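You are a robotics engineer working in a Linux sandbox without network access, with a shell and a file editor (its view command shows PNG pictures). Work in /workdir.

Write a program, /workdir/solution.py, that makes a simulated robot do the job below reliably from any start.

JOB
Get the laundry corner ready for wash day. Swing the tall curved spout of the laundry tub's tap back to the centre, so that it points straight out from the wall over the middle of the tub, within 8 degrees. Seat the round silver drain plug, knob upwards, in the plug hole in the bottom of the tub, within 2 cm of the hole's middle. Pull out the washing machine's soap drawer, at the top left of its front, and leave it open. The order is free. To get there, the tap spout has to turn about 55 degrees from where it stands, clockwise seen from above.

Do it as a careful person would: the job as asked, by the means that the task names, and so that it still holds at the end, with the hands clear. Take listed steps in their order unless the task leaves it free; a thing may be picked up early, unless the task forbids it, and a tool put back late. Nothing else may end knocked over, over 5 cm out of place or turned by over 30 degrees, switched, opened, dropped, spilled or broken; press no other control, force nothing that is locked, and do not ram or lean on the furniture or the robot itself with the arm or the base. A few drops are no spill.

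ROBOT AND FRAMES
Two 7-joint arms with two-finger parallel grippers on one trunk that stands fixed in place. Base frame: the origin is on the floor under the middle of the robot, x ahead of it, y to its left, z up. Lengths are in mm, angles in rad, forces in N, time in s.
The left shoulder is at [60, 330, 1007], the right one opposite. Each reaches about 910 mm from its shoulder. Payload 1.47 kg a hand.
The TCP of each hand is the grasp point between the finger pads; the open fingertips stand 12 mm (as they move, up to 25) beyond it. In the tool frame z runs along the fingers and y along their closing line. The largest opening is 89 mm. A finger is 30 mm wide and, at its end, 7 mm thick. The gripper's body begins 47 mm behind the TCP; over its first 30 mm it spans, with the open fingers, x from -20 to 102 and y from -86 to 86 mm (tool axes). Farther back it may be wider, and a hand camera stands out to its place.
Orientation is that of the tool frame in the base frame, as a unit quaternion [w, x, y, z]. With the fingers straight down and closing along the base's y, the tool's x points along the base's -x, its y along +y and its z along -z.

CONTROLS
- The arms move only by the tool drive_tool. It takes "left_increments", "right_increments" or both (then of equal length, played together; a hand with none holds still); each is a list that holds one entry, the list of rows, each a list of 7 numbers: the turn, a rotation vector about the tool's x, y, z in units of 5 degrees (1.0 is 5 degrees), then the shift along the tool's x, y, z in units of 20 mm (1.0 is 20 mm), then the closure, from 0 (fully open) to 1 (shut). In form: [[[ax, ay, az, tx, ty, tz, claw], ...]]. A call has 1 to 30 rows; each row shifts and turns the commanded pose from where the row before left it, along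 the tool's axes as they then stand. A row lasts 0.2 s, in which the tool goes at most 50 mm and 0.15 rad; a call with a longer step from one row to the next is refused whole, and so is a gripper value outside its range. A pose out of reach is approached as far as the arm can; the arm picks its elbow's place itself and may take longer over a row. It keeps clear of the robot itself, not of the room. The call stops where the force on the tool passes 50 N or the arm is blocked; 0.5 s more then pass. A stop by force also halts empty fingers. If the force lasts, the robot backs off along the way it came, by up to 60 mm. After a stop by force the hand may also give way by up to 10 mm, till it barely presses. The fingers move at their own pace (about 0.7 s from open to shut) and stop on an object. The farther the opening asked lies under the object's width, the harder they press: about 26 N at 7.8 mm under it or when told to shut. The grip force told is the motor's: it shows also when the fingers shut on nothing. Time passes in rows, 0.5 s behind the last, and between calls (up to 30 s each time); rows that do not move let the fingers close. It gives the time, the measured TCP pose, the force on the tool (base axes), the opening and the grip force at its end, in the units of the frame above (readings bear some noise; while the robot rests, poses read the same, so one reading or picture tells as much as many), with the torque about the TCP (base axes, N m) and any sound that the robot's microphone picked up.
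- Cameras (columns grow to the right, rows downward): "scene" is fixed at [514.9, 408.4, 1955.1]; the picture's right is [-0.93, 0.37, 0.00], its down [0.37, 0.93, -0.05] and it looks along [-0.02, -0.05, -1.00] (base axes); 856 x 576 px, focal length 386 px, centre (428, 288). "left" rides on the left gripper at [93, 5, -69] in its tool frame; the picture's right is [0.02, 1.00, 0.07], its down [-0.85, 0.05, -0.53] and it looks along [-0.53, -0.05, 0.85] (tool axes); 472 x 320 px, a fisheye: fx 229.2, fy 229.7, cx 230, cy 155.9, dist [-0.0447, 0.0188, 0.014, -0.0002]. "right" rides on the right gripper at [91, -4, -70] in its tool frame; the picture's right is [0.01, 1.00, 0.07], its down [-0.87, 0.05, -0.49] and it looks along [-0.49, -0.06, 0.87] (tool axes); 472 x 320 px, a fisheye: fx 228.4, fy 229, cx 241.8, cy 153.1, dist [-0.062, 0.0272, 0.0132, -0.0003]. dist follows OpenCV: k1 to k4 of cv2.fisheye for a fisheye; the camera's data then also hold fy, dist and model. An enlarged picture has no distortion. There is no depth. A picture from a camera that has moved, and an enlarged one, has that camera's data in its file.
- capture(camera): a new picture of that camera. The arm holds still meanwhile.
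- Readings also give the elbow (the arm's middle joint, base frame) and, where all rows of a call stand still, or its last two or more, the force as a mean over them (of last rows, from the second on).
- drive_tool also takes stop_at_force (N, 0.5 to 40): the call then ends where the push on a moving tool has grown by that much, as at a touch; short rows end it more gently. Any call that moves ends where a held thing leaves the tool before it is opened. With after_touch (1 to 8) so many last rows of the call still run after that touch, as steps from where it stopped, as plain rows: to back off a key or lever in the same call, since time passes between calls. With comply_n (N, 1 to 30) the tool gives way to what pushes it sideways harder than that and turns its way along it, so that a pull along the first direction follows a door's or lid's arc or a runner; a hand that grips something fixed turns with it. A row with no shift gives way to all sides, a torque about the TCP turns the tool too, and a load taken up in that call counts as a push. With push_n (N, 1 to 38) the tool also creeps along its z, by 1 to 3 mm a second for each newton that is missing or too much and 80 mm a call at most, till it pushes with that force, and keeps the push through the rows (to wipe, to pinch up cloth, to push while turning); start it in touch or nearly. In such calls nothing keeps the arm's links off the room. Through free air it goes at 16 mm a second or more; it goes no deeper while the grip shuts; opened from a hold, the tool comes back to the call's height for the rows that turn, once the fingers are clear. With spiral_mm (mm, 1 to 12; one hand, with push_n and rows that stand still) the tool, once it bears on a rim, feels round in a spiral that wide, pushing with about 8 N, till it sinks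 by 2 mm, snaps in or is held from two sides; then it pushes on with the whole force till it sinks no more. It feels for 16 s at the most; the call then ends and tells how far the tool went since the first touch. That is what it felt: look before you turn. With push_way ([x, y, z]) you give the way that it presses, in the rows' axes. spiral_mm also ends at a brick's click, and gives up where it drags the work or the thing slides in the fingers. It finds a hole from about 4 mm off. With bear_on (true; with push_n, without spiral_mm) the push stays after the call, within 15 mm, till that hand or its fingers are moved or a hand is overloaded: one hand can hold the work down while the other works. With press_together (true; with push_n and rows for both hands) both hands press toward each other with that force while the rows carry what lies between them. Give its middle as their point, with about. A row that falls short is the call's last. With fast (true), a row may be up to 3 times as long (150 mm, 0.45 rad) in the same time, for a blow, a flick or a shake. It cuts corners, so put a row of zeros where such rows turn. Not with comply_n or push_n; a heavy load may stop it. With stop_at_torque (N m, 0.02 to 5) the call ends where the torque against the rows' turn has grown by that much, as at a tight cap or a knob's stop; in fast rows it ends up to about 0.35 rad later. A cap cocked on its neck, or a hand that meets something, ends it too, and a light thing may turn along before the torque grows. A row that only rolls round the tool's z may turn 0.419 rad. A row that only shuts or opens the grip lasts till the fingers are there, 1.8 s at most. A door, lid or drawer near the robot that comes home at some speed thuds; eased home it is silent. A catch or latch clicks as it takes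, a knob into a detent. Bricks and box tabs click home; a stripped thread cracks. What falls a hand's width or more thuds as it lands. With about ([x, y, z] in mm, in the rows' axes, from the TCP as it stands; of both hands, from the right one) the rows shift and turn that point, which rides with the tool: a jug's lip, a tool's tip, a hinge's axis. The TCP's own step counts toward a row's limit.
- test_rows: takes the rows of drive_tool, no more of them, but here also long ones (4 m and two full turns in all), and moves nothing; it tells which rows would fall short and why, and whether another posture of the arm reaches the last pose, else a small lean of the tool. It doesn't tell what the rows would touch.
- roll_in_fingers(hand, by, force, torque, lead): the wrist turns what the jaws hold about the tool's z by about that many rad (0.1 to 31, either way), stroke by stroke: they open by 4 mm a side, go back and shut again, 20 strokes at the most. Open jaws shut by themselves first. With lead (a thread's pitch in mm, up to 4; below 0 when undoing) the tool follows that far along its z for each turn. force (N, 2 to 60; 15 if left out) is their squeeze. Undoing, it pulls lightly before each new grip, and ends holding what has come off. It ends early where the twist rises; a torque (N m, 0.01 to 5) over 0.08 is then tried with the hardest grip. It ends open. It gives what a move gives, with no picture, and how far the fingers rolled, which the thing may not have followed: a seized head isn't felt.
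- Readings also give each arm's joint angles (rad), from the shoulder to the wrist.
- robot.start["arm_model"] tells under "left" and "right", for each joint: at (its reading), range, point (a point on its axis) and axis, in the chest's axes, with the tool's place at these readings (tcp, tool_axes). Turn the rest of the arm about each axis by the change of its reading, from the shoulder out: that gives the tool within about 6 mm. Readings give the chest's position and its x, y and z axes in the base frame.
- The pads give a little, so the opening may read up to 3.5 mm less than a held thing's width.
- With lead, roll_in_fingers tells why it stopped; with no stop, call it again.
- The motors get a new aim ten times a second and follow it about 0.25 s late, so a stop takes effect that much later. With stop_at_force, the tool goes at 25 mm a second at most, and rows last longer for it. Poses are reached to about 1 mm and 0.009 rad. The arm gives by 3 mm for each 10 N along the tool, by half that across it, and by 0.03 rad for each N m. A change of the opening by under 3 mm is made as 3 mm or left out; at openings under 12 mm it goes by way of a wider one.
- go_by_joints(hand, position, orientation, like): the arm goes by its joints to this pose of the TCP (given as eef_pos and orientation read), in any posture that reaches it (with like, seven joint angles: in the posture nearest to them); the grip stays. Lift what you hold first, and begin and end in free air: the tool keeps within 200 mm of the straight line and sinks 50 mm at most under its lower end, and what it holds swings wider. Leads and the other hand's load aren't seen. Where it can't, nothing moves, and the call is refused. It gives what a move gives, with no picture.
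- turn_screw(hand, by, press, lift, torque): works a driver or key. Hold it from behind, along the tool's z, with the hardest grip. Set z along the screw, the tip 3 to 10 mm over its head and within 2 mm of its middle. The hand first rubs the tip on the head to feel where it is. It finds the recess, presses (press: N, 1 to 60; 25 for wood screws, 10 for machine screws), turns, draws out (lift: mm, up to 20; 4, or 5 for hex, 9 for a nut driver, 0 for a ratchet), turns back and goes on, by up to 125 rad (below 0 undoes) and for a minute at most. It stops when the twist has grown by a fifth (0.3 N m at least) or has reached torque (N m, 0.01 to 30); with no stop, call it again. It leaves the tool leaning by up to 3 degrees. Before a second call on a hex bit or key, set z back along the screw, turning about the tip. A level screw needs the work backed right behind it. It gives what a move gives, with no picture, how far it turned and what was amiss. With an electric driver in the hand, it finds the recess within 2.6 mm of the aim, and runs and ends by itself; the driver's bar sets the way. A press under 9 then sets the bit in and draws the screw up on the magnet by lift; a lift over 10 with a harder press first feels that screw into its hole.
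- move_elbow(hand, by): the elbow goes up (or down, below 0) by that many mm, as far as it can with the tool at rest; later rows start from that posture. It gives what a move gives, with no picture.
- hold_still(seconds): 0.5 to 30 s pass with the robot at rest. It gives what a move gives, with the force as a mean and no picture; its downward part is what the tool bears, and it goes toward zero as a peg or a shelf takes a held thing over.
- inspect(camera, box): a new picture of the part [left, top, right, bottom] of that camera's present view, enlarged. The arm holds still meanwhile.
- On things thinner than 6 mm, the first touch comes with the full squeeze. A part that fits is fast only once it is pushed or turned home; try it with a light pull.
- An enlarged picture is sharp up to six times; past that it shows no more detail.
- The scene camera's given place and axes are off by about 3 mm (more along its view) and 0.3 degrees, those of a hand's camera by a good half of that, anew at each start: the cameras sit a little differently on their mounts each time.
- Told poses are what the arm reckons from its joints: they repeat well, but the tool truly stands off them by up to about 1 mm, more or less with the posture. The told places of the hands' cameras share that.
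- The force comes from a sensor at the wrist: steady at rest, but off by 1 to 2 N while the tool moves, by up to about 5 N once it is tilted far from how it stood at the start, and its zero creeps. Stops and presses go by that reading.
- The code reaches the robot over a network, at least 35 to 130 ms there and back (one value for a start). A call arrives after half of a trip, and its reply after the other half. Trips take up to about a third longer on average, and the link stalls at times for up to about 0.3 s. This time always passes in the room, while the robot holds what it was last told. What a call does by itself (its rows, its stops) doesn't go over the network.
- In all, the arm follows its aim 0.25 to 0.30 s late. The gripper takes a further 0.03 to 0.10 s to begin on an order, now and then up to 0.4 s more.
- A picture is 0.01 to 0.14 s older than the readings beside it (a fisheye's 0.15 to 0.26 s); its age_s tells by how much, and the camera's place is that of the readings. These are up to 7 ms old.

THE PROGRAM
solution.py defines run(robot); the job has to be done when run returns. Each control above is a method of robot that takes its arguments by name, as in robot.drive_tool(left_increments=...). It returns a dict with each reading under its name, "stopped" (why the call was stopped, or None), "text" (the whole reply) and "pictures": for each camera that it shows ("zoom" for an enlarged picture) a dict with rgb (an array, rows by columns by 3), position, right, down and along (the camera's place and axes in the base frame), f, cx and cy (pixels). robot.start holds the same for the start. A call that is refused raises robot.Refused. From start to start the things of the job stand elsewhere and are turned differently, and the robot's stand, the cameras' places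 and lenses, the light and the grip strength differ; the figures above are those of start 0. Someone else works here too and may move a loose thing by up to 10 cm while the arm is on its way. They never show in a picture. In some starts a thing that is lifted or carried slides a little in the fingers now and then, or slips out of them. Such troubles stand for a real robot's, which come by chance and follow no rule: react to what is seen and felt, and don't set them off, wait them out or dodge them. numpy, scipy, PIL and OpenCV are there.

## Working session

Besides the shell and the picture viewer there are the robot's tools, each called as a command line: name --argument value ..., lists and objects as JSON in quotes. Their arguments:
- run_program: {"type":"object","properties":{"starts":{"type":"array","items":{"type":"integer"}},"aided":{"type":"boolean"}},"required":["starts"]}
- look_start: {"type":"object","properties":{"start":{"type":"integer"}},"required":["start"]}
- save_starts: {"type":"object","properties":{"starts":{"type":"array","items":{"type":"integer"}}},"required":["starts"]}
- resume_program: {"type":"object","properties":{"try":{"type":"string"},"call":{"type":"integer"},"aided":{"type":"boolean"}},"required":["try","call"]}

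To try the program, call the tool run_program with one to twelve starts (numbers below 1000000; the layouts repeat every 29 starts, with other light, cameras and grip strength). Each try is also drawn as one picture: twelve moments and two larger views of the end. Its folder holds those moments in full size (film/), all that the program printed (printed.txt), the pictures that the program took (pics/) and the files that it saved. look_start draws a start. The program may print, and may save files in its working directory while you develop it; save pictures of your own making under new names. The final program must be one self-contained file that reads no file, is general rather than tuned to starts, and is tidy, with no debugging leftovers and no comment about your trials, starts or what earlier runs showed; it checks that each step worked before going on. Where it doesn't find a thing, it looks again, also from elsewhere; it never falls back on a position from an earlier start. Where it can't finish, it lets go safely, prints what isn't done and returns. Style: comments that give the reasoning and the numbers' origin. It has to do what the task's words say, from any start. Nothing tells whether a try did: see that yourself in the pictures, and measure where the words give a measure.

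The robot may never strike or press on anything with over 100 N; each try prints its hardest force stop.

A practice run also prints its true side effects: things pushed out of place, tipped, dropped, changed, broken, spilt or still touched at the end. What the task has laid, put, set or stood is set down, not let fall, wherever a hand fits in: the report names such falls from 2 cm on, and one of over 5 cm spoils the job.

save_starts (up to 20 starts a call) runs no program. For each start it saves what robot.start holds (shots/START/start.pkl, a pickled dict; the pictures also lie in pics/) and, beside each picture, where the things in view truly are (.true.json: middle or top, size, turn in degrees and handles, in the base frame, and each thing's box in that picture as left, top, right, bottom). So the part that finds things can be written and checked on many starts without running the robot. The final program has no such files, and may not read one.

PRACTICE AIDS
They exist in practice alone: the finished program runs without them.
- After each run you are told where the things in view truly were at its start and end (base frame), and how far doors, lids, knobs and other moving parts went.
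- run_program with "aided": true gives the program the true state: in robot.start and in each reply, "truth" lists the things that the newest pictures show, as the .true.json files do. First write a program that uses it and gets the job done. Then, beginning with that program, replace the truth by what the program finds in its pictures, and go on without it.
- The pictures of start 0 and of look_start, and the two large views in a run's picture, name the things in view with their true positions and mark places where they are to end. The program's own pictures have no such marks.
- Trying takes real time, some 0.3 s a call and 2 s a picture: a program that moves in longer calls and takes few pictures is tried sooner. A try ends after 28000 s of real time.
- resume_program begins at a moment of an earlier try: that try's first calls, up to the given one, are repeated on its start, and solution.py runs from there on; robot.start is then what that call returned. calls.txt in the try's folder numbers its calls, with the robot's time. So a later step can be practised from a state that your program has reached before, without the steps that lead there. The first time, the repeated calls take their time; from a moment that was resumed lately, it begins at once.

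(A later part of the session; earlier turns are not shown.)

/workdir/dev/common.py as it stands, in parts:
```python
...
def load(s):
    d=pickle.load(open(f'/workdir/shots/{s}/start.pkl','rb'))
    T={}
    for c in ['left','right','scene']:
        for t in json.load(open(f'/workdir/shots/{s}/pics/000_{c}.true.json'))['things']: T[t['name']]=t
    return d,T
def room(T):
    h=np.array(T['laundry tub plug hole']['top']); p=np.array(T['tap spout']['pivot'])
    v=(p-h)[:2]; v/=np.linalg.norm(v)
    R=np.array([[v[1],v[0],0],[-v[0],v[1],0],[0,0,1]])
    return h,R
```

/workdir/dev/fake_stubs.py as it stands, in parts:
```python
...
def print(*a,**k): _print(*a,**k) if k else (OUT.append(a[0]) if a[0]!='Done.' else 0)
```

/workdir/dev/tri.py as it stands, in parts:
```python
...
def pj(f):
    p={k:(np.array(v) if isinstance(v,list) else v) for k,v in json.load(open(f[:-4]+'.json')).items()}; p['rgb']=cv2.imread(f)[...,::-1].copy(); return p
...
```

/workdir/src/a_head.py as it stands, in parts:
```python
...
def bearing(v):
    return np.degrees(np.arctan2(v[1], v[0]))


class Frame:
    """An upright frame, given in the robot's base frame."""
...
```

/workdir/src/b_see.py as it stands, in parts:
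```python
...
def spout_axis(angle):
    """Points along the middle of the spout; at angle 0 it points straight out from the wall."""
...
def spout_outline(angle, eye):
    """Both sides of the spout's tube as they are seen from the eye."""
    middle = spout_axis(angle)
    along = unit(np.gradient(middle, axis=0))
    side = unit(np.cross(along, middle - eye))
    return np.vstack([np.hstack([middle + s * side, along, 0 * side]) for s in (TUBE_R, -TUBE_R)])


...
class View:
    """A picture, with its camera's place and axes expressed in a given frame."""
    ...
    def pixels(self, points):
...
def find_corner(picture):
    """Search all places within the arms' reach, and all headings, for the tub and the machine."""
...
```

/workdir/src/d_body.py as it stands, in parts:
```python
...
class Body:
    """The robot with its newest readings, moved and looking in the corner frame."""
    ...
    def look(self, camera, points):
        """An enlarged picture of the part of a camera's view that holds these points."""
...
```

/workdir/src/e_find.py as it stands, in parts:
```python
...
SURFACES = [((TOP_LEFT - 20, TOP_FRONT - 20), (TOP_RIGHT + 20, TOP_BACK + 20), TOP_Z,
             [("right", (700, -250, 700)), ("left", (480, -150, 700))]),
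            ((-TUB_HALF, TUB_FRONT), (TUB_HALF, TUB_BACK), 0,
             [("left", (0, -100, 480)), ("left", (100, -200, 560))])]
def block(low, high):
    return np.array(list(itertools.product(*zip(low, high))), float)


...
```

```bash
cd /workdir && cat src/e_find.py src/f_steps.py; cat dev/hook.py dev/build.sh dev/common.py
```

```text
# ---------------------------------------------------------------- finding the things

SCENE = ("scene", None)
# Where the plug can lie: the surface's corners and height, and hand-camera stations over it.
SURFACES = [((TOP_LEFT - 20, TOP_FRONT - 20), (TOP_RIGHT + 20, TOP_BACK + 20), TOP_Z,
             [("right", (700, -250, 700)), ("left", (480, -150, 700))]),
            ((-TUB_HALF, TUB_FRONT), (TUB_HALF, TUB_BACK), 0,
             [("left", (0, -100, 480)), ("left", (100, -200, 560))])]


def block(low, high):
    return np.array(list(itertools.product(*zip(low, high))), float)


def survey(body):
    """Set the corner frame: roughly from afar, then on the plug hole as seen from close by."""
    # Until the walls are known the arms stay put, so "elsewhere" is the other cameras.
    fresh = (body.robot.capture(camera=c)["pictures"][c] for c in ("scene", *HANDS))
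    for picture in itertools.chain([body.first_view["scene"].picture], fresh):
        frame, support = find_corner(picture)
        DBG("corner", frame.numbers, support)
        if support > 0.4:       # the arms may hide half of the outline
            break
    else:
        raise Trouble("the tub and the washing machine are not to be seen")
    body.frame = body.scene_frame = frame
    find_spout(body)
    stations = [("left", eye) for eye in ((0, -30, 300), (0, -100, 380), (60, -160, 480))]
    for view in body.views(block((-65, -65, 0), (65, 65, 0)), stations):
        (_, place), = view.search([DRAIN], (-70, -70), (70, 70), 0, 1.5, 1)
        place = view.fit(lambda n: moved(DRAIN, n), place)
        DBG("drain", body.frame.to_base(place), view.support(moved(DRAIN, place)))
        if view.support(moved(DRAIN, place)) > 0.6 and np.linalg.norm(place) < 35:
            body.frame = Frame(*frame.to_base(place), frame.numbers[3])
            return
    raise Trouble("the plug hole is not to be seen")


def find_spout(body):
    angles = np.arange(-75, 75, 0.25)
    sweep = np.vstack([spout_axis(angle) for angle in angles[::40]])
    for view in body.views(sweep, [SCENE, ("left", (0, -220, 720)), ("left", (150, -250, 650))]):
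        angle = best_of(view, lambda a: spout_outline(a, view.eye), angles, 0.25)
        if angle is not None:
            body.spout = angle
            return angle
    raise Trouble("the spout is not to be seen")


def find_drawer(body):
    x, y, z = np.mean(LEDGE_X), PANEL_Y - max(body.drawer, 20), LEDGE_Z[1]
    stations = [(hand, (x, y - out, z + up)) for hand in ("right", "left")
                for out, up in ((130, 200), (90, 260), (60, 340))]
    for view in body.views(block((x - 120, y - 70, z - 30), (x + 120, PANEL_Y, z + 70)), stations):
        opening = best_of(view, drawer_outline, np.arange(-12, 215, 0.5), 0.25)
        if opening is not None:
            body.drawer = opening
            return opening
    raise Trouble("the drawer is not to be seen")


def note_loose_things(body, view):
    """The coloured things on the machine's top, as balls piled up to a cup's height (85 mm)."""
    image, places = view.plan((TOP_LEFT + 15, TOP_FRONT + 15), (TOP_RIGHT - 15, TOP_BACK - 15),
                              TOP_Z + 40, 15)
    things = places[np.nan_to_num(colourfulness(image)) > 0.45]
    body.loose = np.vstack([np.c_[things + up * Z, np.full(len(things), 18)] for up in (-5, 28)])


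def find_plug(body):
    """Look on the machine and in the tub: with the scene camera, then with the hands'."""
    for hand in HANDS:
        body.park(hand)
    for by_hand in (False, True):
        for low, high, floor, stations in SURFACES:
            area = block((*low, floor), (*high, floor))
            for view in body.views(area, stations if by_hand else [SCENE]):
                if floor == TOP_Z:
                    note_loose_things(body, view)
                plug = plug_in(view, low, high, floor)
                if plug is not None:
                    return plug
    raise Trouble("no upright plug is to be seen on the machine or in the tub")


def plug_close_up(body, hand, near):
    """Where the plug under the hand is now; None if it isn't within 25 mm of where it should be."""
    reach = PLUG_R + 25
    view = body.look(hand, moved(ring(reach), near)[:, :3])
    return plug_in(view, near[:2] - reach, near[:2] + reach, near[2])


# ---------------------------------------------------------------- holding

def take_hold(body, hand, thickness, name):
    """Squeeze, and check by the width that it is this thing, give or take a slanting grip."""
    if not 0.5 * thickness < body.grip(hand, 0) < 1.6 * thickness:
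        raise Trouble(f"the fingers missed the {name}")


def haul(body, hand, poses):
    """Move what is held along its guide at 50 mm a second, and make up for the arm's give."""
    body.move(hand, poses, 10)
    last = poses[-1] @ np.linalg.inv(poses[-2])
    stride = (poses[-1] - poses[-2])[:3, 3]
    lag = (poses[-1] - body.tool(hand))[:3, 3] @ unit(stride)
    if lag > 3:
        onward = finely([poses[-1], last @ poses[-1]], 1, 1)
        body.move(hand, [onward[min(int(lag), len(onward)) - 1]], 10)


def let_go(body, hand, retreat):
    """Open by half, which is enough to come free and touches nothing beside; then back off."""
    body.grip(hand, WIDE / 2 + 5)
    body.move(hand, retreat, 20)
    body.grip(hand, WIDE)


# ---------------------------------------------------------------- the plug

HOVER = 75      # from this far back the camera sees the whole plug between the open fingers


def knob_grasp(plug, heading, tilt):
    """The hand on the plug's knob, its fingers tilted from upright towards the heading."""
    out, sin, cos = turn(Z, heading) @ X, np.sin(np.radians(tilt)), np.cos(np.radians(tilt))
    z, x = sin * out - cos * Z, cos * out + sin * Z
    # The fingers' lowest corner stays 11 mm under the knob's middle, which is 4 mm over the disc.
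    # The more they tilt, the nearer to that corner the knob has to lie.
    off_centre = min(7, tilt / 5)
    depth = (11 - (FINGER_HALF - off_centre) * sin) / cos
    return pose(plug + KNOB_Z * Z + off_centre * x - (FINGERTIP - depth) * z, z, x)


def carry_poses(plug, goal, heading, tilt, swing, lift):
    """Hover, grasp, lifted, across, over the goal and set down; the plug stays level throughout."""
    grasp = knob_grasp(plug, heading, tilt)
    lifted, over = plug + lift * Z, goal + 30 * Z
    # Into the tub the way leads down as soon as the hand is well inside the rim.
    share = 1 - 100 / plug[0] if plug[2] - goal[2] > 100 and plug[0] > TUB_HALF else 0.85
    across = lifted + share * (goal - plug) * [1, 1, 0]
    stations = ((lifted, 0), (across, share * swing), (over, swing), (goal, swing))
    return [backed(grasp, HOVER), grasp] + [shifted(turned(grasp, plug, by), place - plug)
                                            for place, by in stations]


def carry_way(*arguments):
    poses = carry_poses(*arguments)
    poses.append(backed(poses[-1], HOVER))
    legs = zip(poses, poses[1:], (2, 2, 14, 7, 1, 2))
    return poses[:1] + [step for a, b, count in legs for step in between(a, b, count)]


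def plan_carry(body, hand, plug, goal, tilts):
    """The styles of carrying that this hand can manage with the least tilt, and their options."""
    facing, facing_goal = (bearing(place - body.shoulder(hand)) for place in (plug, goal))
    best = None
    for tilt in tilts:
        grasps = [knob_grasp(plug, facing + side, tilt) for side in range(-120, 121, 20)]
        reachable = {i for i, _, _ in body.options(hand, [[backed(g, HOVER), g] for g in grasps])}
        styles = [(facing - 120 + 20 * i, tilt, facing_goal - facing + extra, lift)
                  for i in reachable for extra in (0, -40, 40, -80, 80) for lift in (45, 115)]
        if not styles:
            continue
        # The high way, over the other things, is dearer: a plug that slips should not fall far.
        costs = [abs(swing) / 15 + lift / 3 for _, _, swing, lift in styles]
        options = body.options(hand, [carry_way(plug, goal, *s) for s in styles], costs, 4)
        if options and (best is None or options[0][2] - tilt > best[0]):
            best = options[0][2] - tilt, styles, options
        elif best:
            break
    return best


def choose_carry(body, plug):
    """Who carries the plug where: to the hole, or else to where the left hand can take it over."""
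    body.park("right")
    plan = plan_carry(body, "left", plug, 0 * Z, (0, 7, 14, 22, 32, 45))
    if plan:
        return "left", 0 * Z, *plan[1:]
    edge = PLUG_R + 25
    spots = np.array([(x, y, TOP_Z) for x in range(TOP_LEFT + edge, TOP_RIGHT - edge, 40)
                      for y in range(TOP_FRONT + edge, TOP_BACK - edge, 40)], float)
    far = np.linalg.norm(spots - body.shoulder("left"), axis=1)
    usable = far < np.linalg.norm(plug - body.shoulder("left")) - 15
    if len(body.loose):
        usable &= ball_distance(spots, body.loose) > 2 * PLUG_R
    for spot in spots[usable][np.argsort(far[usable])][:4]:
        for hand in sorted(HANDS, key=lambda h: np.linalg.norm(plug - body.shoulder(h))):
            body.park(other(hand))
            plan = plan_carry(body, hand, plug, spot, (0, 14, 30, 45, 60, 70))
            if plan:
                return hand, spot, *plan[1:]
    raise Trouble("the plug lies out of reach")


def pick_up(body, hand, plug, style):
    """From the hover: take the knob and tell where the plug stood, or None if it has moved off."""
    hover = body.tool(hand)
    for height in (20, 0):      # at 20 mm the fingertips are still above the knob
        seen = plug_close_up(body, hand, plug)
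        if seen is None or np.linalg.norm(seen - plug) > 20:
            let_go(body, hand, [hover])
            return None
        plug = seen
        grasp = knob_grasp(plug, *style[:2])
        body.closure[hand] = 0.3
        body.move(hand, [shifted(grasp, 20 * Z)], 20)
        if height == 0 and body.touch(hand, grasp):
            body.move(hand, [shifted(body.tool(hand), 5 * Z)])    # shutting, the tips come down 3 mm
    take_hold(body, hand, KNOB_WIDTH, "plug's knob")
    return plug


def set_down(body, hand, down):
    """Lower the plug by feel, so that it stands before the fingers open."""
    body.move(hand, [shifted(down, 12 * Z)])
    body.touch(hand, shifted(down, -15 * Z))
    DBG("set", (body.tool(hand) - down)[:3, 3])
    let_go(body, hand, [backed(down, HOVER)])


def carry(body, hand, plug, goal, style):
    _, grasp, lifted, across, over, down = carry_poses(plug, goal, *style)
    stopped = body.follow(hand, [lifted], 15) or body.follow(hand, [across, over], 45)
    if body.width(hand) < KNOB_WIDTH / 3:
        raise Trouble("the plug slipped out of the fingers")
    if stopped:
        # Still holding it: put it on the surface below, or else back where it came from.
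        here = body.tool(hand)
        if here[0, 3] < TUB_HALF - 100:
            set_down(body, hand, shifted(here, (down - here)[2, 3] * Z))
        else:
            body.move(hand, [lifted])
            set_down(body, hand, grasp)
        raise Trouble(f"the hand with the plug was stopped ({stopped})")
    set_down(body, hand, down)


def seat_plug(body):
    plug = find_plug(body)
    for _ in range(6):
        # Within 8 mm the disc lies wholly inside the drain's chrome ring.
        if np.linalg.norm(plug[:2]) < 8:
            return
        hand, goal, styles, options = choose_carry(body, plug)
        style = styles[body.begin(hand, options)]
        DBG("carry", hand, goal, np.round(style), options[0][2])
        plug = pick_up(body, hand, plug, style)
        if plug is not None:
            carry(body, hand, plug, goal, style)
            plug = plug_close_up(body, hand, goal)
        if plug is None:
            plug = find_plug(body)
    raise Trouble("the plug doesn't come to lie in its hole")


# ---------------------------------------------------------------- the spout

def spout_way(start, end, skew, pitch, camera):
    """Approach, grasp, swing and retreat; the hand holds the upright piece over the mouth."""
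    out = turn(Z, start) @ -Y
    tube = PIVOT + SPOUT_REACH * out + (SPOUT_BEND_Z - FINGER_HALF - 2) * Z
    z = np.cos(np.radians(pitch)) * turn(Z, skew) @ -out - np.sin(np.radians(pitch)) * Z
    grasp = pose(tube - 8 * z, z, camera * Z)
    arc = [turned(grasp, PIVOT, angle - start) for angle in np.linspace(start, end, 9)]
    return [backed(grasp, 60), backed(grasp, 30), *arc, backed(arc[-1], 30), backed(arc[-1], 60)]


def plan_swing(body):
    """Go to the spout, for the whole swing or else for as much of it as one grip allows."""
    styles = list(itertools.product(range(-80, 41, 10), (-15, 0, 15, 30), (1, -1)))
    costs = [abs(skew) / 10 + abs(pitch) / 2 - 3 * camera for skew, pitch, camera in styles]
    for hand in HANDS:
        body.park(other(hand))
        for end in body.spout * np.array([0, 0.35, 0.6, 0.8]):
            ways = [spout_way(body.spout, end, *style) for style in styles]
            angle, body.spout = body.spout, 180     # it moves with the hand, so it isn't in its way
            options = body.options(hand, ways, costs)
            body.spout = angle
            if options:
                DBG("spout style", hand, end, styles[options[0][0]], options[0][2])
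                return hand, ways[body.begin(hand, options)], end
    raise Trouble("no hand can get at the spout")


def centre_spout(body):
    for _ in range(6):
        body.park("left")
        if abs(find_spout(body)) < 3.5:     # leaves over half of the 8 degrees for the camera's error
            return
        hand, way, end = plan_swing(body)
        body.touch(hand, way[2])
        take_hold(body, hand, 2 * TUBE_R, "spout")
        haul(body, hand, way[3:-2])
        body.spout = end
        let_go(body, hand, way[-2:])
    raise Trouble("the spout doesn't stay in the centre")


# ---------------------------------------------------------------- the drawer

PULLED_OUT = 190    # nearly the 200 mm of the drawer's runners, without tugging at their stop
FINGER_GAP = 62     # from this opening on a finger fits between the panel and the machine's top


def ledge_way(start, end, skew, pitch, camera):
    """Approach, grasp, pull and retreat; the hand pinches the ledge from above and below."""
    level = turn(Z, skew) @ Y
    z = turn(Z, skew) @ turn(X, -pitch) @ Y
    # The fingers' nearest corner keeps 3 mm off the panel; a slanting hand takes the near end.
    gap = 3 + FINGER_HALF * abs(level[0]) - 20 * z[2] * level[1]
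    tip = np.array([np.mean(LEDGE_X) - 35 * level[0], PANEL_Y - start - gap, np.mean(LEDGE_Z)])
    grasp = pose(tip - FINGERTIP * z + 12 * z[2] * Z, z, camera * np.cross(Z, z))
    pulled = shifted(grasp, (start - end) * Y)
    return [backed(grasp, 50), grasp, *between(grasp, pulled, 6), backed(pulled, 40)]


def panel_way(start, end, tilt, lean, camera):
    """The same for a hand that takes the panel's top edge from above, once that stands out."""
    z = turn(X, lean) @ turn(Y, tilt) @ -Z
    # 40 mm left of the middle lies the tray's widest compartment, which takes the inner finger.
    tip = np.array([np.mean(PANEL_X) - 40, PANEL_Y - start + PANEL_THICK / 2, PANEL_Z[1] - 16])
    grasp = pose(tip - FINGERTIP * z, z, camera * X)
    pulled = shifted(grasp, (start - end) * Y)
    return [shifted(grasp, 60 * Z), grasp, *between(grasp, pulled, 6), shifted(pulled, 60 * Z)]


def plan_pull(body):
    """Go to the drawer. Where the trunk leaves no room for the whole pull by the handle, the
    handle is pulled until the panel can be taken from above."""
    by_ledge = ledge_way, np.ptp(LEDGE_Z), range(-75, 76, 15)
    plans = [(*by_ledge, [0], PULLED_OUT)]
    if body.drawer > FINGER_GAP:
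        plans.insert(0, (panel_way, PANEL_THICK, (0, -20, 20), [0], PULLED_OUT))
    else:
        plans += [(*by_ledge, pitches, FINGER_GAP + more)
                  for pitches in ([0], [12, 24]) for more in (25, 10)]
    for way_of, thickness, skews, pitches, end in plans:
        styles = list(itertools.product(skews, pitches, (1, -1)))
        ways = [way_of(body.drawer, end, *style) for style in styles]
        for hand in ("right", "left"):
            if hand == "right" or body.options(hand, ways, 0, 20):
                body.park(other(hand))
                costs = [abs(skew) / 3 + pitch for skew, pitch, _ in styles]
                options = body.options(hand, ways, costs, 40)
                if options:
                    DBG("drawer style", hand, way_of.__name__[:5], end, styles[options[0][0]], options[0][2])
                    return hand, ways[body.begin(hand, options)], thickness, end
    raise Trouble("no hand can get at the drawer")


def open_drawer(body):
    for _ in range(5):
        if find_drawer(body) > PULLED_OUT - 15:
            return
        hand, way, thickness, end = plan_pull(body)
        body.grip(hand, thickness + 28)
        body.touch(hand, way[1])
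        take_hold(body, hand, thickness, "drawer")
        body.drawer = end
        haul(body, hand, way[2:-1])
        let_go(body, hand, way[-1:])
    raise Trouble("the drawer doesn't stay out")


# ---------------------------------------------------------------- the job

def come_free(body):
    """Open any hand that is at work, where it stands, and draw it back."""
    for hand in HANDS:
        if body.closure[hand] > 0:
            here = body.tool(hand)
            body.follow(hand, [here])       # takes the strain out of the arm
            body.grip(hand, WIDE / 2)
            body.follow(hand, [backed(here, 50)], 10, stop_at_force=15)
            body.grip(hand, WIDE)


def attempt(body, step, tries):
    """Do a step, beginning it anew after trouble; gives the last trouble, or None once it's done."""
    for _ in range(tries):
        try:
            return step(body)
        except (Trouble, body.robot.Refused) as trouble:
            reason = str(trouble)
            print(f"{step.__name__}: {reason}")
            come_free(body)
    return reason


def clear_hands(body):
    for hand in HANDS:
        body.park(hand)


def run(robot):
    body = Body(robot)
    if attempt(body, survey, 2):
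        print("Not done: the spout, the plug and the drawer.")
        return
    # The plug goes in while the spout is still out of the arm's way. Each step begins with a
    # look and does nothing if all is well, so the repeats at the end are the final check.
    steps = (seat_plug, centre_spout, open_drawer, seat_plug, centre_spout, clear_hands)
    troubles = {step.__name__: attempt(body, step, 4) for step in steps}
    undone = [f"{name} ({reason})" for name, reason in troubles.items() if reason]
    print("Not done: " + "; ".join(undone) if undone else "Done.")


# ======== development hook
import time as _time, pickle as _pickle
np.set_printoptions(precision=1, suppress=True, linewidth=200)
TRUTH = {}
_LOG = []
def DBG(*a):
    _LOG.append(' '.join(('%.2f' % x if isinstance(x, (float, np.floating)) else str(x)) for x in a))
class _Spy:
    def __init__(s, r):
        s._r = r; s.start = r.start; s.Refused = r.Refused; s._t(r.start); s.n = 0
    def _t(s, r):
        for t in r.get('truth') or []: TRUTH[t['name']] = t
    def __getattr__(s, k):
        def f(**kw):
            s.n += 1
            try: r = getattr(s._r, k)(**kw)
            except s.Refused as e:
                DBG('  #%d' % s.n, k, 'REFUSED', e); raise
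            s._t(r)
            h = kw.get('hand') or ('left' if 'left_increments' in kw else 'right')
            if k in ('drive_tool', 'go_by_joints'):
                extra = [l for l in r['text'].split('\n') if not l.startswith(('left', 'right', 'chest', 'time'))]
                DBG('  #%d' % s.n, k[:5], h[0], 't', r['time'], 'p', np.array(r[h + '_eef_pos']), 'F', np.array(r[h + '_wrist_force']), 'w', r[h + '_width'], 'q', np.array(r[h + '_joint angles']), 'dq %.2f' % abs(np.array(r[h + '_joint angles']) - kw['like']).max() if 'like' in kw else '', *(['!!'] + extra if extra else []))
            else:
                DBG('  #%d' % s.n, k, kw, [(t['name'][-6:], t.get('now', t.get('centre')), t.get('tilt')) for t in r.get('truth') or [] if t['name'] in ('plug', 'tap spout', 'washing machine soap drawer')])
            return r
        return f
_run = run
def run(robot):
    try: _run(_Spy(robot))
    finally:
        open('log.txt', 'w').write('\n'.join(_LOG) + '\n')
#!/bin/bash
cd /workdir; cat src/[a-f]_*.py > solution.py
if [ "$1" != final ]; then cat dev/hook.py $1 >> solution.py; else sed -i '/^ *DBG(.*)$/d' solution.py; fi
python3 -m py_compile solution.py
import pickle,json,numpy as np
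def load(s):
    d=pickle.load(open(f'/workdir/shots/{s}/start.pkl','rb'))
    T={}
    for c in ['left','right','scene']:
        for t in json.load(open(f'/workdir/shots/{s}/pics/000_{c}.true.json'))['things']: T[t['name']]=t
    return d,T
def room(T):
    h=np.array(T['laundry tub plug hole']['top']); p=np.array(T['tap spout']['pivot'])
    v=(p-h)[:2]; v/=np.linalg.norm(v)
    R=np.array([[v[1],v[0],0],[-v[0],v[1],0],[0,0,1]])
    return h,R
```

```bash
cd /workdir && cat shots/0/pics/000_scene.true.json | python3 -m json.tool --compact | fold -w 200; cat dev/tri.py dev/mont.py dev/fake.py dev/fake_stubs.py; ls runs/009_start0 runs/009_start0/pics | head -60
```

```text
{"time_s":0.0,"things":[{"name":"tap spout","centre":[665.0,800.0,1134.0],"handles":[[682.0,689.0,1098.0]],"moves":"turns","axis":[0.0,0.0,1.0],"pivot":[654.0,877.0,955.0],"now":55.0,"shut_open":[0.0,
60.0],"box":[397,447,454,557]},{"name":"plug","centre":[760.0,350.0,868.0],"size":[68.0,68.0,27.0],"yaw":-149.0,"tilt":0,"foot_top_z":[854.0,881.0],"handles":[[760.0,350.0,877.0]],"box":[327,310,351,3
34]},{"name":"laundry tub plug hole","top":[457.0,690.0,554.0],"size":[24.0,24.0],"yaw":-46.0},{"name":"washing machine soap drawer","centre":[657.0,157.0,774.0],"handles":[[578.0,88.0,755.0]],"moves"
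:"slides","axis":[-0.72,-0.69,0.0],"now":29.9,"shut_open":[0.0,200.0],"box":[329,209,398,248]},{"name":"fuse box cover","centre":[-209.0,491.0,1411.0],"handles":[[-199.0,481.0,1349.0]],"moves":"turns"
,"axis":[-0.72,-0.69,0.0],"pivot":[-235.0,519.0,1477.0],"now":-0.0,"shut_open":[0.0,100.0],"box":[841,188,856,279]}]}
import sys; sys.path.insert(0,'/workdir/dev')
from common import *
import cv2
np.set_printoptions(precision=1,suppress=True,linewidth=200)
def pj(f):
    p={k:(np.array(v) if isinstance(v,list) else v) for k,v in json.load(open(f[:-4]+'.json')).items()}; p['rgb']=cv2.imread(f)[...,::-1].copy(); return p
def ray(p,u,v,s):
    h,R=room(load(s)[1]); d=p['along']+p['right']*(u+.5-p['cx'])/p['f']+p['down']*(v+.5-p['cy'])/p['f']; return R.T@(p['position']-h),R.T@d/np.linalg.norm(d)
def tri(rs):
    A=sum(np.eye(3)-np.outer(d,d) for o,d in rs); b=sum((np.eye(3)-np.outer(d,d))@o for o,d in rs); P=np.linalg.solve(A,b)
    return P,[round(float(np.linalg.norm(np.cross(P-o,d))),1) for o,d in rs]
def hit(r,ax,val): o,d=r; return o+d*(val-o[ax])/d[ax]
sc=lambda s,u,v: ray(load(s)[0]['pictures']['scene'],u,v,s)
if __name__=='__main__':
    print('cab',tri([sc(3,579,92),sc(4,612,105),sc(5,724,84),sc(0,130,397),sc(1,785,178)]))
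    print('cab handle',tri([sc(3,620,105),sc(4,720,130),sc(5,828,113)]))
    print('broom red',tri([sc(0,830,364),sc(3,45,107),sc(5,12,122)]),'foot',tri([sc(0,583,328),sc(3,257,283),sc(5,254,298),sc(1,312,240)]))
    print('counter',tri([sc(0,161,153),sc(3,654,568)]))
    P='/workdir/runs/007_start0/pics/'; a=pj(P+'008_zoom.png'); b=pj(P+'011_zoom.png')
    for n,u,v in [('ledge top front L',(307,501),(816,567)),('ledge top front R',(155,595),(614,553)),('ledge top back L',(331,527),(812,599)),('ledge top back R',(178,626),(617,583)),('ledge bot front L',(303,485),(818,545)),('ledge bot front R',(156,579),(622,527)),('panel top front L',(420,543),(888,692)),('panel top front R',(126,727),(516,655)),('panel top back L',(432,560),(886,708)),('panel bot front L',(392,462),(889,568)),('lid L',(464,597),(888,757))]:
        print(n,tri([ray(a,u[0],u[1]-317,0),ray(b,v[0]-472,v[1]-317,0)]))
    d=load(0)[0]['pictures']['scene']
    for u,v in[(531,283),(623,249)]:
        r=d['along']+d['right']*(u-d['cx'])/d['f']+d['down']*(v-d['cy'])/d['f']; print('plate',hit((d['position'],r),2,740))
    z=pj(P+'033_zoom.png')
    print('disc',[hit(ray(z,u-472,v-789,0),2,305) for u,v in[(567,962),(870,965),(718,845),(718,1080)]])
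    print('knob',[hit(ray(z,u-472,v-789,0),2,324) for u,v in[(661,1030),(755,1030),(708,991),(708,1076)]], 'stem',[hit(ray(z,u-472,v-789,0),2,310) for u,v in[(686,990),(737,990),(711,970)]])
    z=pj(P+'026_zoom.png')
    print('drain',[hit(ray(z,u,v-789,0),2,0) for u,v in[(80,1035),(399,1035),(130,1040),(346,1040),(166,1043),(309,1043),(238,937),(238,1144),(238,976),(238,1115)]])
import sys,cv2,numpy as np
# usage: mont.py out cols cellw files...
out,cols,w=sys.argv[1],int(sys.argv[2]),int(sys.argv[3]); fs=sys.argv[4:]
ims=[]
for f in fs:
    im=cv2.imread(f); im=cv2.resize(im,(w,int(im.shape[0]*w/im.shape[1])),interpolation=cv2.INTER_AREA if w<im.shape[1] else cv2.INTER_CUBIC)
    cv2.putText(im,'/'.join(f.split('/')[-3::2])[:-4],(3,14),0,0.45,(0,255,255),1); ims.append(im)
rows=[]
for i in range(0,len(ims),cols):
    r=ims[i:i+cols]; h=max(x.shape[0] for x in r)
    c=np.zeros((h,w*cols,3),np.uint8)
    for j,x in enumerate(r): c[:x.shape[0],j*w:(j+1)*w]=x
    rows.append(c)
cv2.imwrite(out,np.vstack(rows))
"""Kinematic stand-in: checks planning on all stands."""
import sys,time,glob; sys.path.insert(0,'/workdir/dev')
from common import *
exec(''.join(open(f).read() for f in sorted(glob.glob('/workdir/src/[a-f]_*.py'))))
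np.set_printoptions(precision=0,suppress=True,linewidth=250)
OUT=[]
def DBG(*a):
    if a[0] in('carry','spout style','drawer style'): OUT.append(' '.join(('%.0f'%x if isinstance(x,(float,np.floating)) else str(x)) for x in a[1:]))
class Fake:
    class Refused(Exception): pass
    def __init__(s,n,jig=None):
        s.start,s.T=load(n); s.st=dict(s.start); s.arms={h:Arm(s.start,h) for h in HANDS}
        h,R=room(s.T); s.F=Frame(*h,bearing(R[:,0])); s.plug=s.F.from_base(np.array(s.T['plug']['centre'])); s.plug[2]=300
        s.spout=55.; s.drawer=s.T['washing machine soap drawer']['now']; s.held=None; s.nj=0; s.dq=0
    def set(s,h,q):
        t=s.arms[h].tools(q[None])[0]; s.st[h+'_joint angles']=q; s.st[h+'_eef_pos']=t[:3,3]; s.st[h+'_orientation']=np.roll(Rotation.from_matrix(t[:3,:3]).as_quat(),1); return dict(s.st)
    def go_by_joints(s,hand,position,orientation,like):
        s.nj+=1; s.dq+=abs(np.array(like)-s.st[hand+'_joint angles']).max(); return s.set(hand,np.array(like))
    def drive_tool(s,left_increments=None,right_increments=None,**kw):
        h='left' if left_increments else 'right'; a=s.arms[h]; q=np.array([s.st[h+'_joint angles']]); t=a.tools(q)[0]; stop=None
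        for r in (left_increments or right_increments)[0]:
            assert np.linalg.norm(r[3:6])*20<=50 and np.radians(np.linalg.norm(r[:3])*5)<=.15
            d=np.eye(4); d[:3,:3]=Rotation.from_rotvec(np.array(r[:3])*5,degrees=True).as_matrix(); d[:3,3]=np.array(r[3:6])*20; t=t@d
            q,ok=a.reach(q,t[None],8); T=np.linalg.inv(s.F.matrix)@a.tools(q)[0]
            if r[6]>.8 and s.held is None:
                tube=PIVOT+190*turn(Z,s.spout)@-Y+545*Z; hd=np.array([520,-286-s.drawer,230.])
                for k,p,lim in(('plug',s.plug,50),('spout',tube,25),('drawer',hd,90)):
                    if np.linalg.norm(T[:3,3]-p)<lim: s.held=(k,np.linalg.inv(T)@np.r_[p,1],h); break
            if s.held and s.held[2]==h:
                k,p,_=s.held; p=(T@p)[:3]
                if r[6]<.8: s.held=None
                elif k=='plug':
                    s.plug=p; fl=300 if p[0]>400 else 0
                    if p[2]<fl and 'stop_at_force' in kw: stop='touch'; break
                elif k=='spout': s.spout=bearing(p-PIVOT)+90
                else: s.drawer=-286-p[1]
            s.st[h+'_width']=18 if s.held else 89*(1-r[6])
        return {**s.set(h,q[0]),'stopped':stop}
    def inspect(s,camera,box): return {'pictures':{'zoom':s.start['pictures'][camera]}}
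    def capture(s,camera): return {'pictures':{camera:s.start['pictures'][camera]}}
exec(open('/workdir/dev/fake_stubs.py').read())
if __name__=='__main__':
    seen=set(); part=int(sys.argv[1]); L=[]
    for n in range(120):
        d,T=load(n); k=tuple(np.round(np.array(T['laundry tub plug hole']['top'][:2])/10))+(n%29,)
        if k not in seen: seen.add(k); L.append(n)
    for n in ([int(x) for x in sys.argv[2:]] or L[part::2]):
        FK=Fake(n); OUT.clear(); t=time.time()
        try: run(FK)
        except Trouble as e: OUT.append('TROUBLE '+str(e))
        ok=np.linalg.norm(FK.plug)<5 and abs(FK.spout)<3 and FK.drawer>170
        print(n,'%.0f'%FK.F.numbers[3],'ok' if ok else 'FAIL','%.0fs'%(time.time()-t),FK.nj,'%.0f'%FK.dq,'|'.join(OUT).replace('  ',' ').replace('.',''),flush=True)
def survey(b):
    b.frame=b.scene_frame=FK.F; b.spout=FK.spout
    next(b.views(block((-65, -65, 0), (65, 65, 0)),[("left", eye) for eye in ((0, -30, 300), (0, -100, 380), (60, -160, 480))]))
def best_of(view,o,values,least): return FK.drawer if o is drawer_outline else FK.spout
def plug_in(view,low,high,floor): return FK.plug.copy() if (FK.plug[:2]>low).all() and (FK.plug[:2]<high).all() else None
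_print=print
def print(*a,**k): _print(*a,**k) if k else (OUT.append(a[0]) if a[0]!='Done.' else 0)
runs/009_start0:
calls.txt
film
film.png
log.txt
pics
printed.txt
solution.py

runs/009_start0/pics:
000_left.json
000_left.png
000_right.json
000_right.png
000_scene.json
000_scene.png
001_zoom.json
001_zoom.png
005_zoom.json
005_zoom.png
006_zoom.json
006_zoom.png
010_zoom.json
010_zoom.png
017_zoom.json
017_zoom.png
024_zoom.json
024_zoom.png
028_zoom.json
028_zoom.png
032_zoom.json
032_zoom.png
048_zoom.json
048_zoom.png
054_zoom.json
054_zoom.png
058_zoom.json
058_zoom.png
068_right.json
068_right.png
```

View /workdir/start0/pics/000_scene.png

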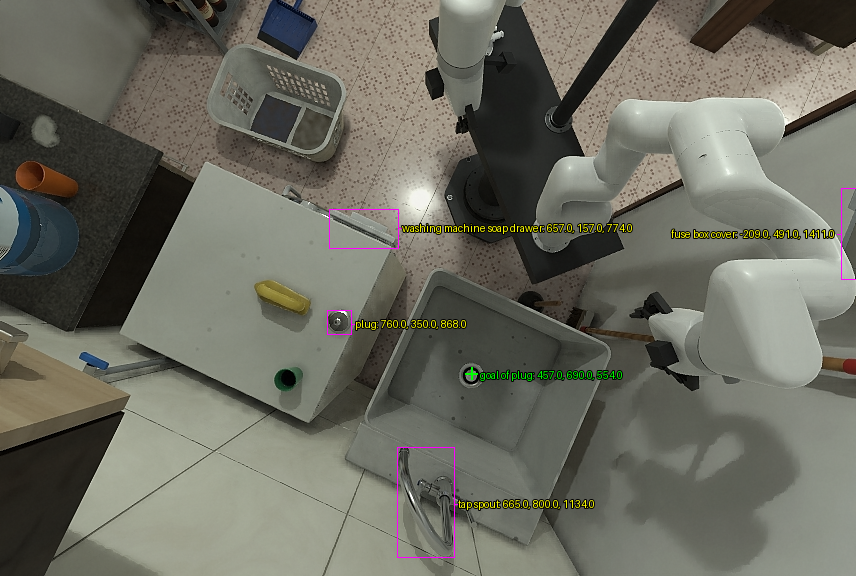

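View /workdir/runs/009_start0/pics/001_zoom.png

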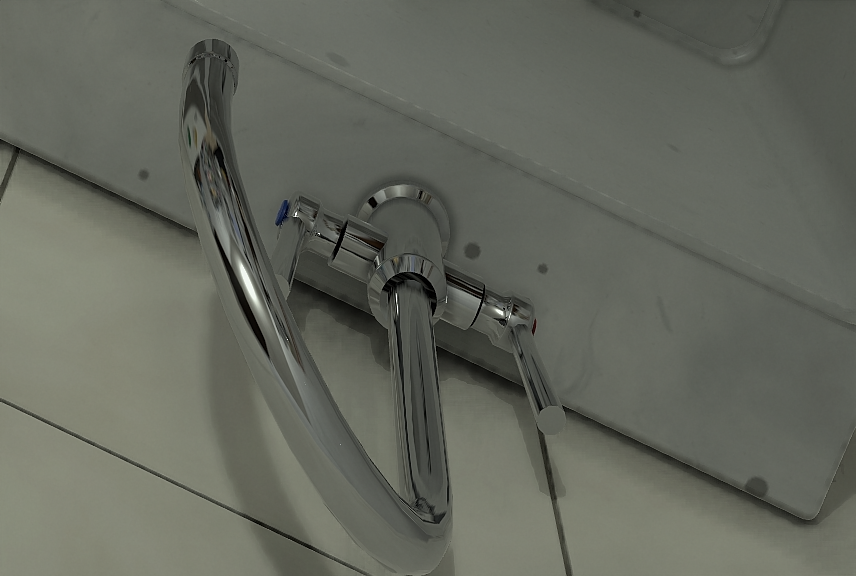

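```bash
cd /workdir && cat > dev/lib.py <<'EOF'
import sys,glob,re,time; sys.path.insert(0,'/workdir/dev')
from common import *
from tri import pj
exec(''.join(open(f).read() for f in sorted(glob.glob('/workdir/src/[a-f]_*.py'))))
np.set_printoptions(precision=2,suppress=True,linewidth=220)
VERB=[0]
def DBG(*a):
    if VERB[0]: print(*a)
def true_frame(s):
    h,R=room(load(s)[1]); return Frame(*h,bearing(R[:,0]))
def draw(view,outlines,scale=1):
    im=np.ascontiguousarray(view.rgb[...,::-1].astype(np.uint8))
    im=cv2.resize(im,None,fx=scale,fy=scale,interpolation=cv2.INTER_CUBIC)
    for o,c in zip(outlines,[(0,255,0),(0,0,255),(255,128,0),(0,255,255)]):
        for u,v in (view.pixels(o[:,:3])+.5)*scale-.5:
            if abs(u)<1e4 and abs(v)<1e4: cv2.circle(im,(int(u*16),int(v*16)),16,c,-1,cv2.LINE_AA,4)
    return im
EOF
cat > dev/t_spout.py <<'EOF'
from lib import *
ims=[]
for run,s,f,a in [('009_start0',0,'001',55),('009_start0',0,'054',-0.5),('009_start2',2,'001',55)]:
    F,sup=find_corner(pj(f'/workdir/runs/{run}/pics/000_scene.png'))
    v=View(pj(f'/workdir/runs/{run}/pics/{f}_zoom.png'),F)
    print(F.numbers-true_frame(s).numbers)
    ims.append(draw(v,[spout_outline(a,v.eye)]))
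cv2.imwrite('/workdir/dev/m.png',np.hstack(ims))
EOF
cd dev && OMP_NUM_THREADS=1 python3 t_spout.py; grep -n inspect ../runs/00[789]_start0/log.txt | cut -c1-200 | head -40
```

```text
[6.06 1.54 3.24 0.04]
[6.06 1.54 3.24 0.04]
[ 4.48 -3.94  3.93  0.08]
2:  #1 inspect {'camera': 'scene', 'box': [372, 439, 525, 557]} [(' spout', 55.0, None), ('plug', [760.0, 350.0, 868.0], 0), ('drawer', 29.9, None)]
6:  #4 inspect {'camera': 'left', 'box': [182, 29, 303, 148]} [(' spout', 55.0, None), ('plug', [760.0, 350.0, 868.0], 0), ('drawer', 29.9, None)]
8:  #5 inspect {'camera': 'scene', 'box': [109, 149, 404, 433]} [(' spout', 55.0, None), ('plug', [760.0, 350.0, 868.0], 0), ('drawer', 29.9, None)]
13:  #8 inspect {'camera': 'left', 'box': [168, 76, 300, 204]} [(' spout', 55.0, None), ('plug', [760.0, 350.0, 868.0], 0), ('drawer', 29.9, None)]
21:  #14 inspect {'camera': 'left', 'box': [141, 105, 322, 268]} [(' spout', 55.0, None), ('plug', [733.0, 260.0, 868.0], 0), ('drawer', 29.9, None)]
30:  #20 inspect {'camera': 'left', 'box': [169, 77, 301, 205]} [(' spout', 55.0, None), ('plug', [733.0, 260.0, 868.0], 0), ('drawer', 29.9, None)]
34:  #23 inspect {'camera': 'scene', 'box': [374, 437, 526, 554]} [(' spout', 55.0, None), ('plug', [733.0, 260.0, 868.0], 0), ('drawer', 29.9, None)]
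39:  #26 inspect {'camera': 'left', 'box': [198, 0, 251, 238]} [(' spout', 55.0, None), ('plug', [733.0, 260.0, 868.0], 0), ('drawer', 29.9, None)]
61:  #39 inspect {'camera': 'left', 'box': [198, 0, 251, 244]} [(' spout', -0.5, None), ('plug', [733.0, 260.0, 868.0], 0), ('drawer', 29.9, None)]
66:  #44 inspect {'camera': 'scene', 'box': [374, 437, 526, 554]} [(' spout', -0.5, None), ('plug', [733.0, 260.0, 868.0], 0), ('drawer', 29.9, None)]
70:  #47 inspect {'camera': 'right', 'box': [138, 0, 394, 264]} [(' spout', -0.5, None), ('plug', [733.0, 260.0, 868.0], 0), ('drawer', 29.9, None)]
```

View /workdir/dev/m.png

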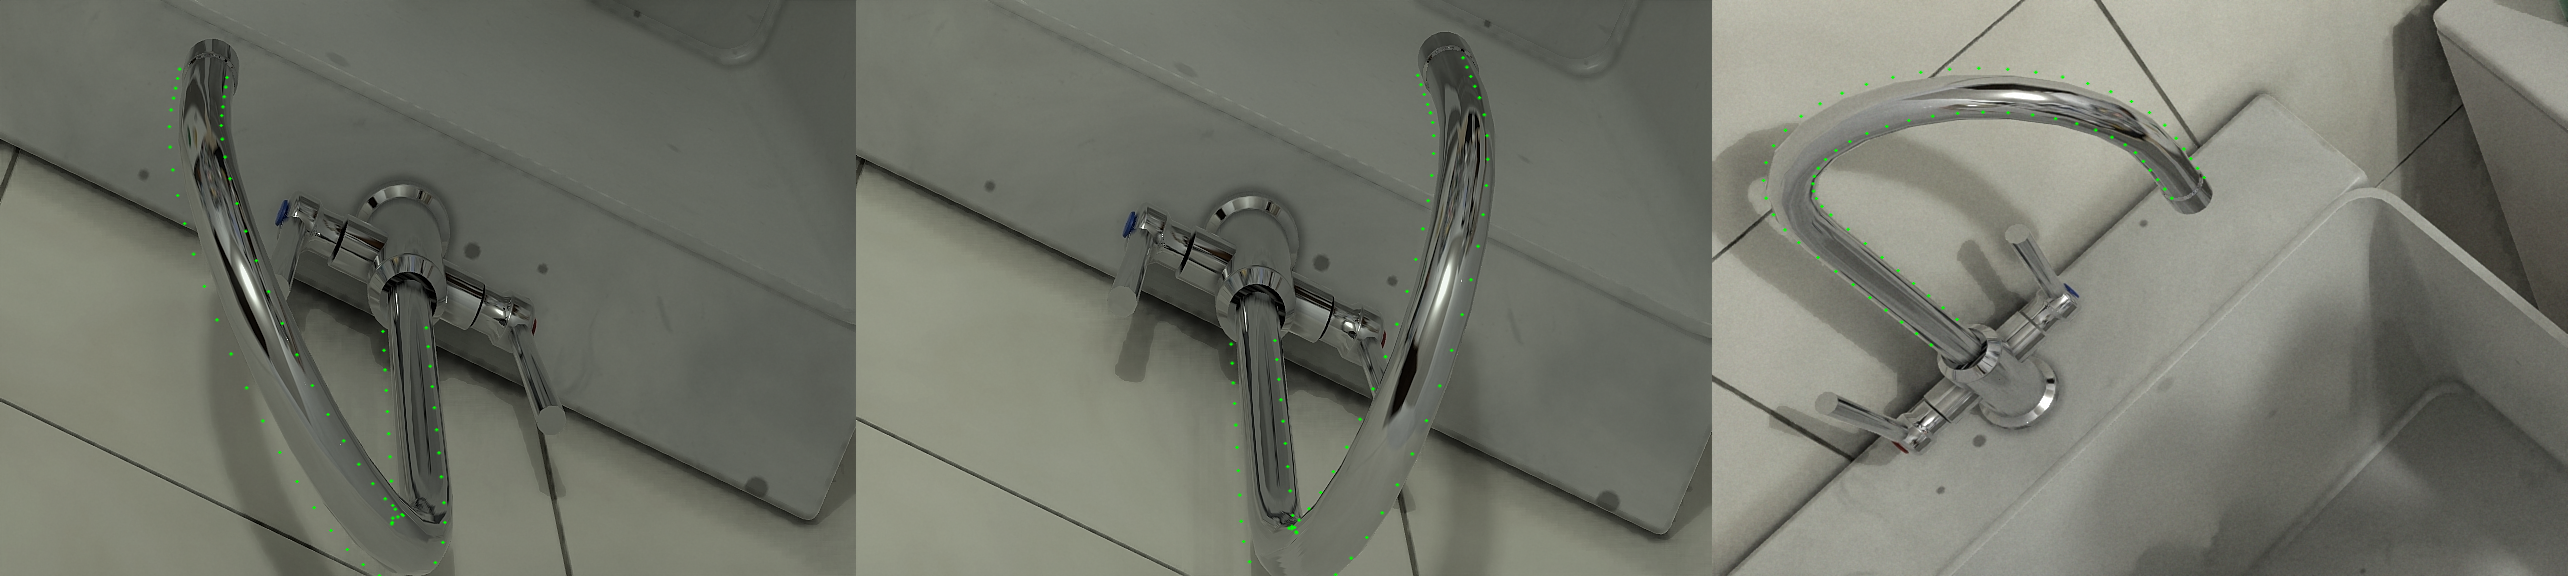

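```bash
cd /workdir && cat > dev/exp2.py <<'EOF'
def _run(robot):
    body = Body(robot)
    body.frame = body.scene_frame = find_corner(body.first_view["scene"].picture)[0]
    angles = np.arange(-75, 75, 0.25)
    sweep = np.vstack([spout_axis(angle) for angle in angles[::40]])
    body.look("scene", np.vstack([sweep + d for d in block((-15,)*3, (15,)*3)]))
    for low, high, floor, _ in SURFACES:
        body.look("scene", block((*low, floor), (*high, floor)))
EOF
dev/build.sh dev/exp2.py
```

```text
(no output)
```

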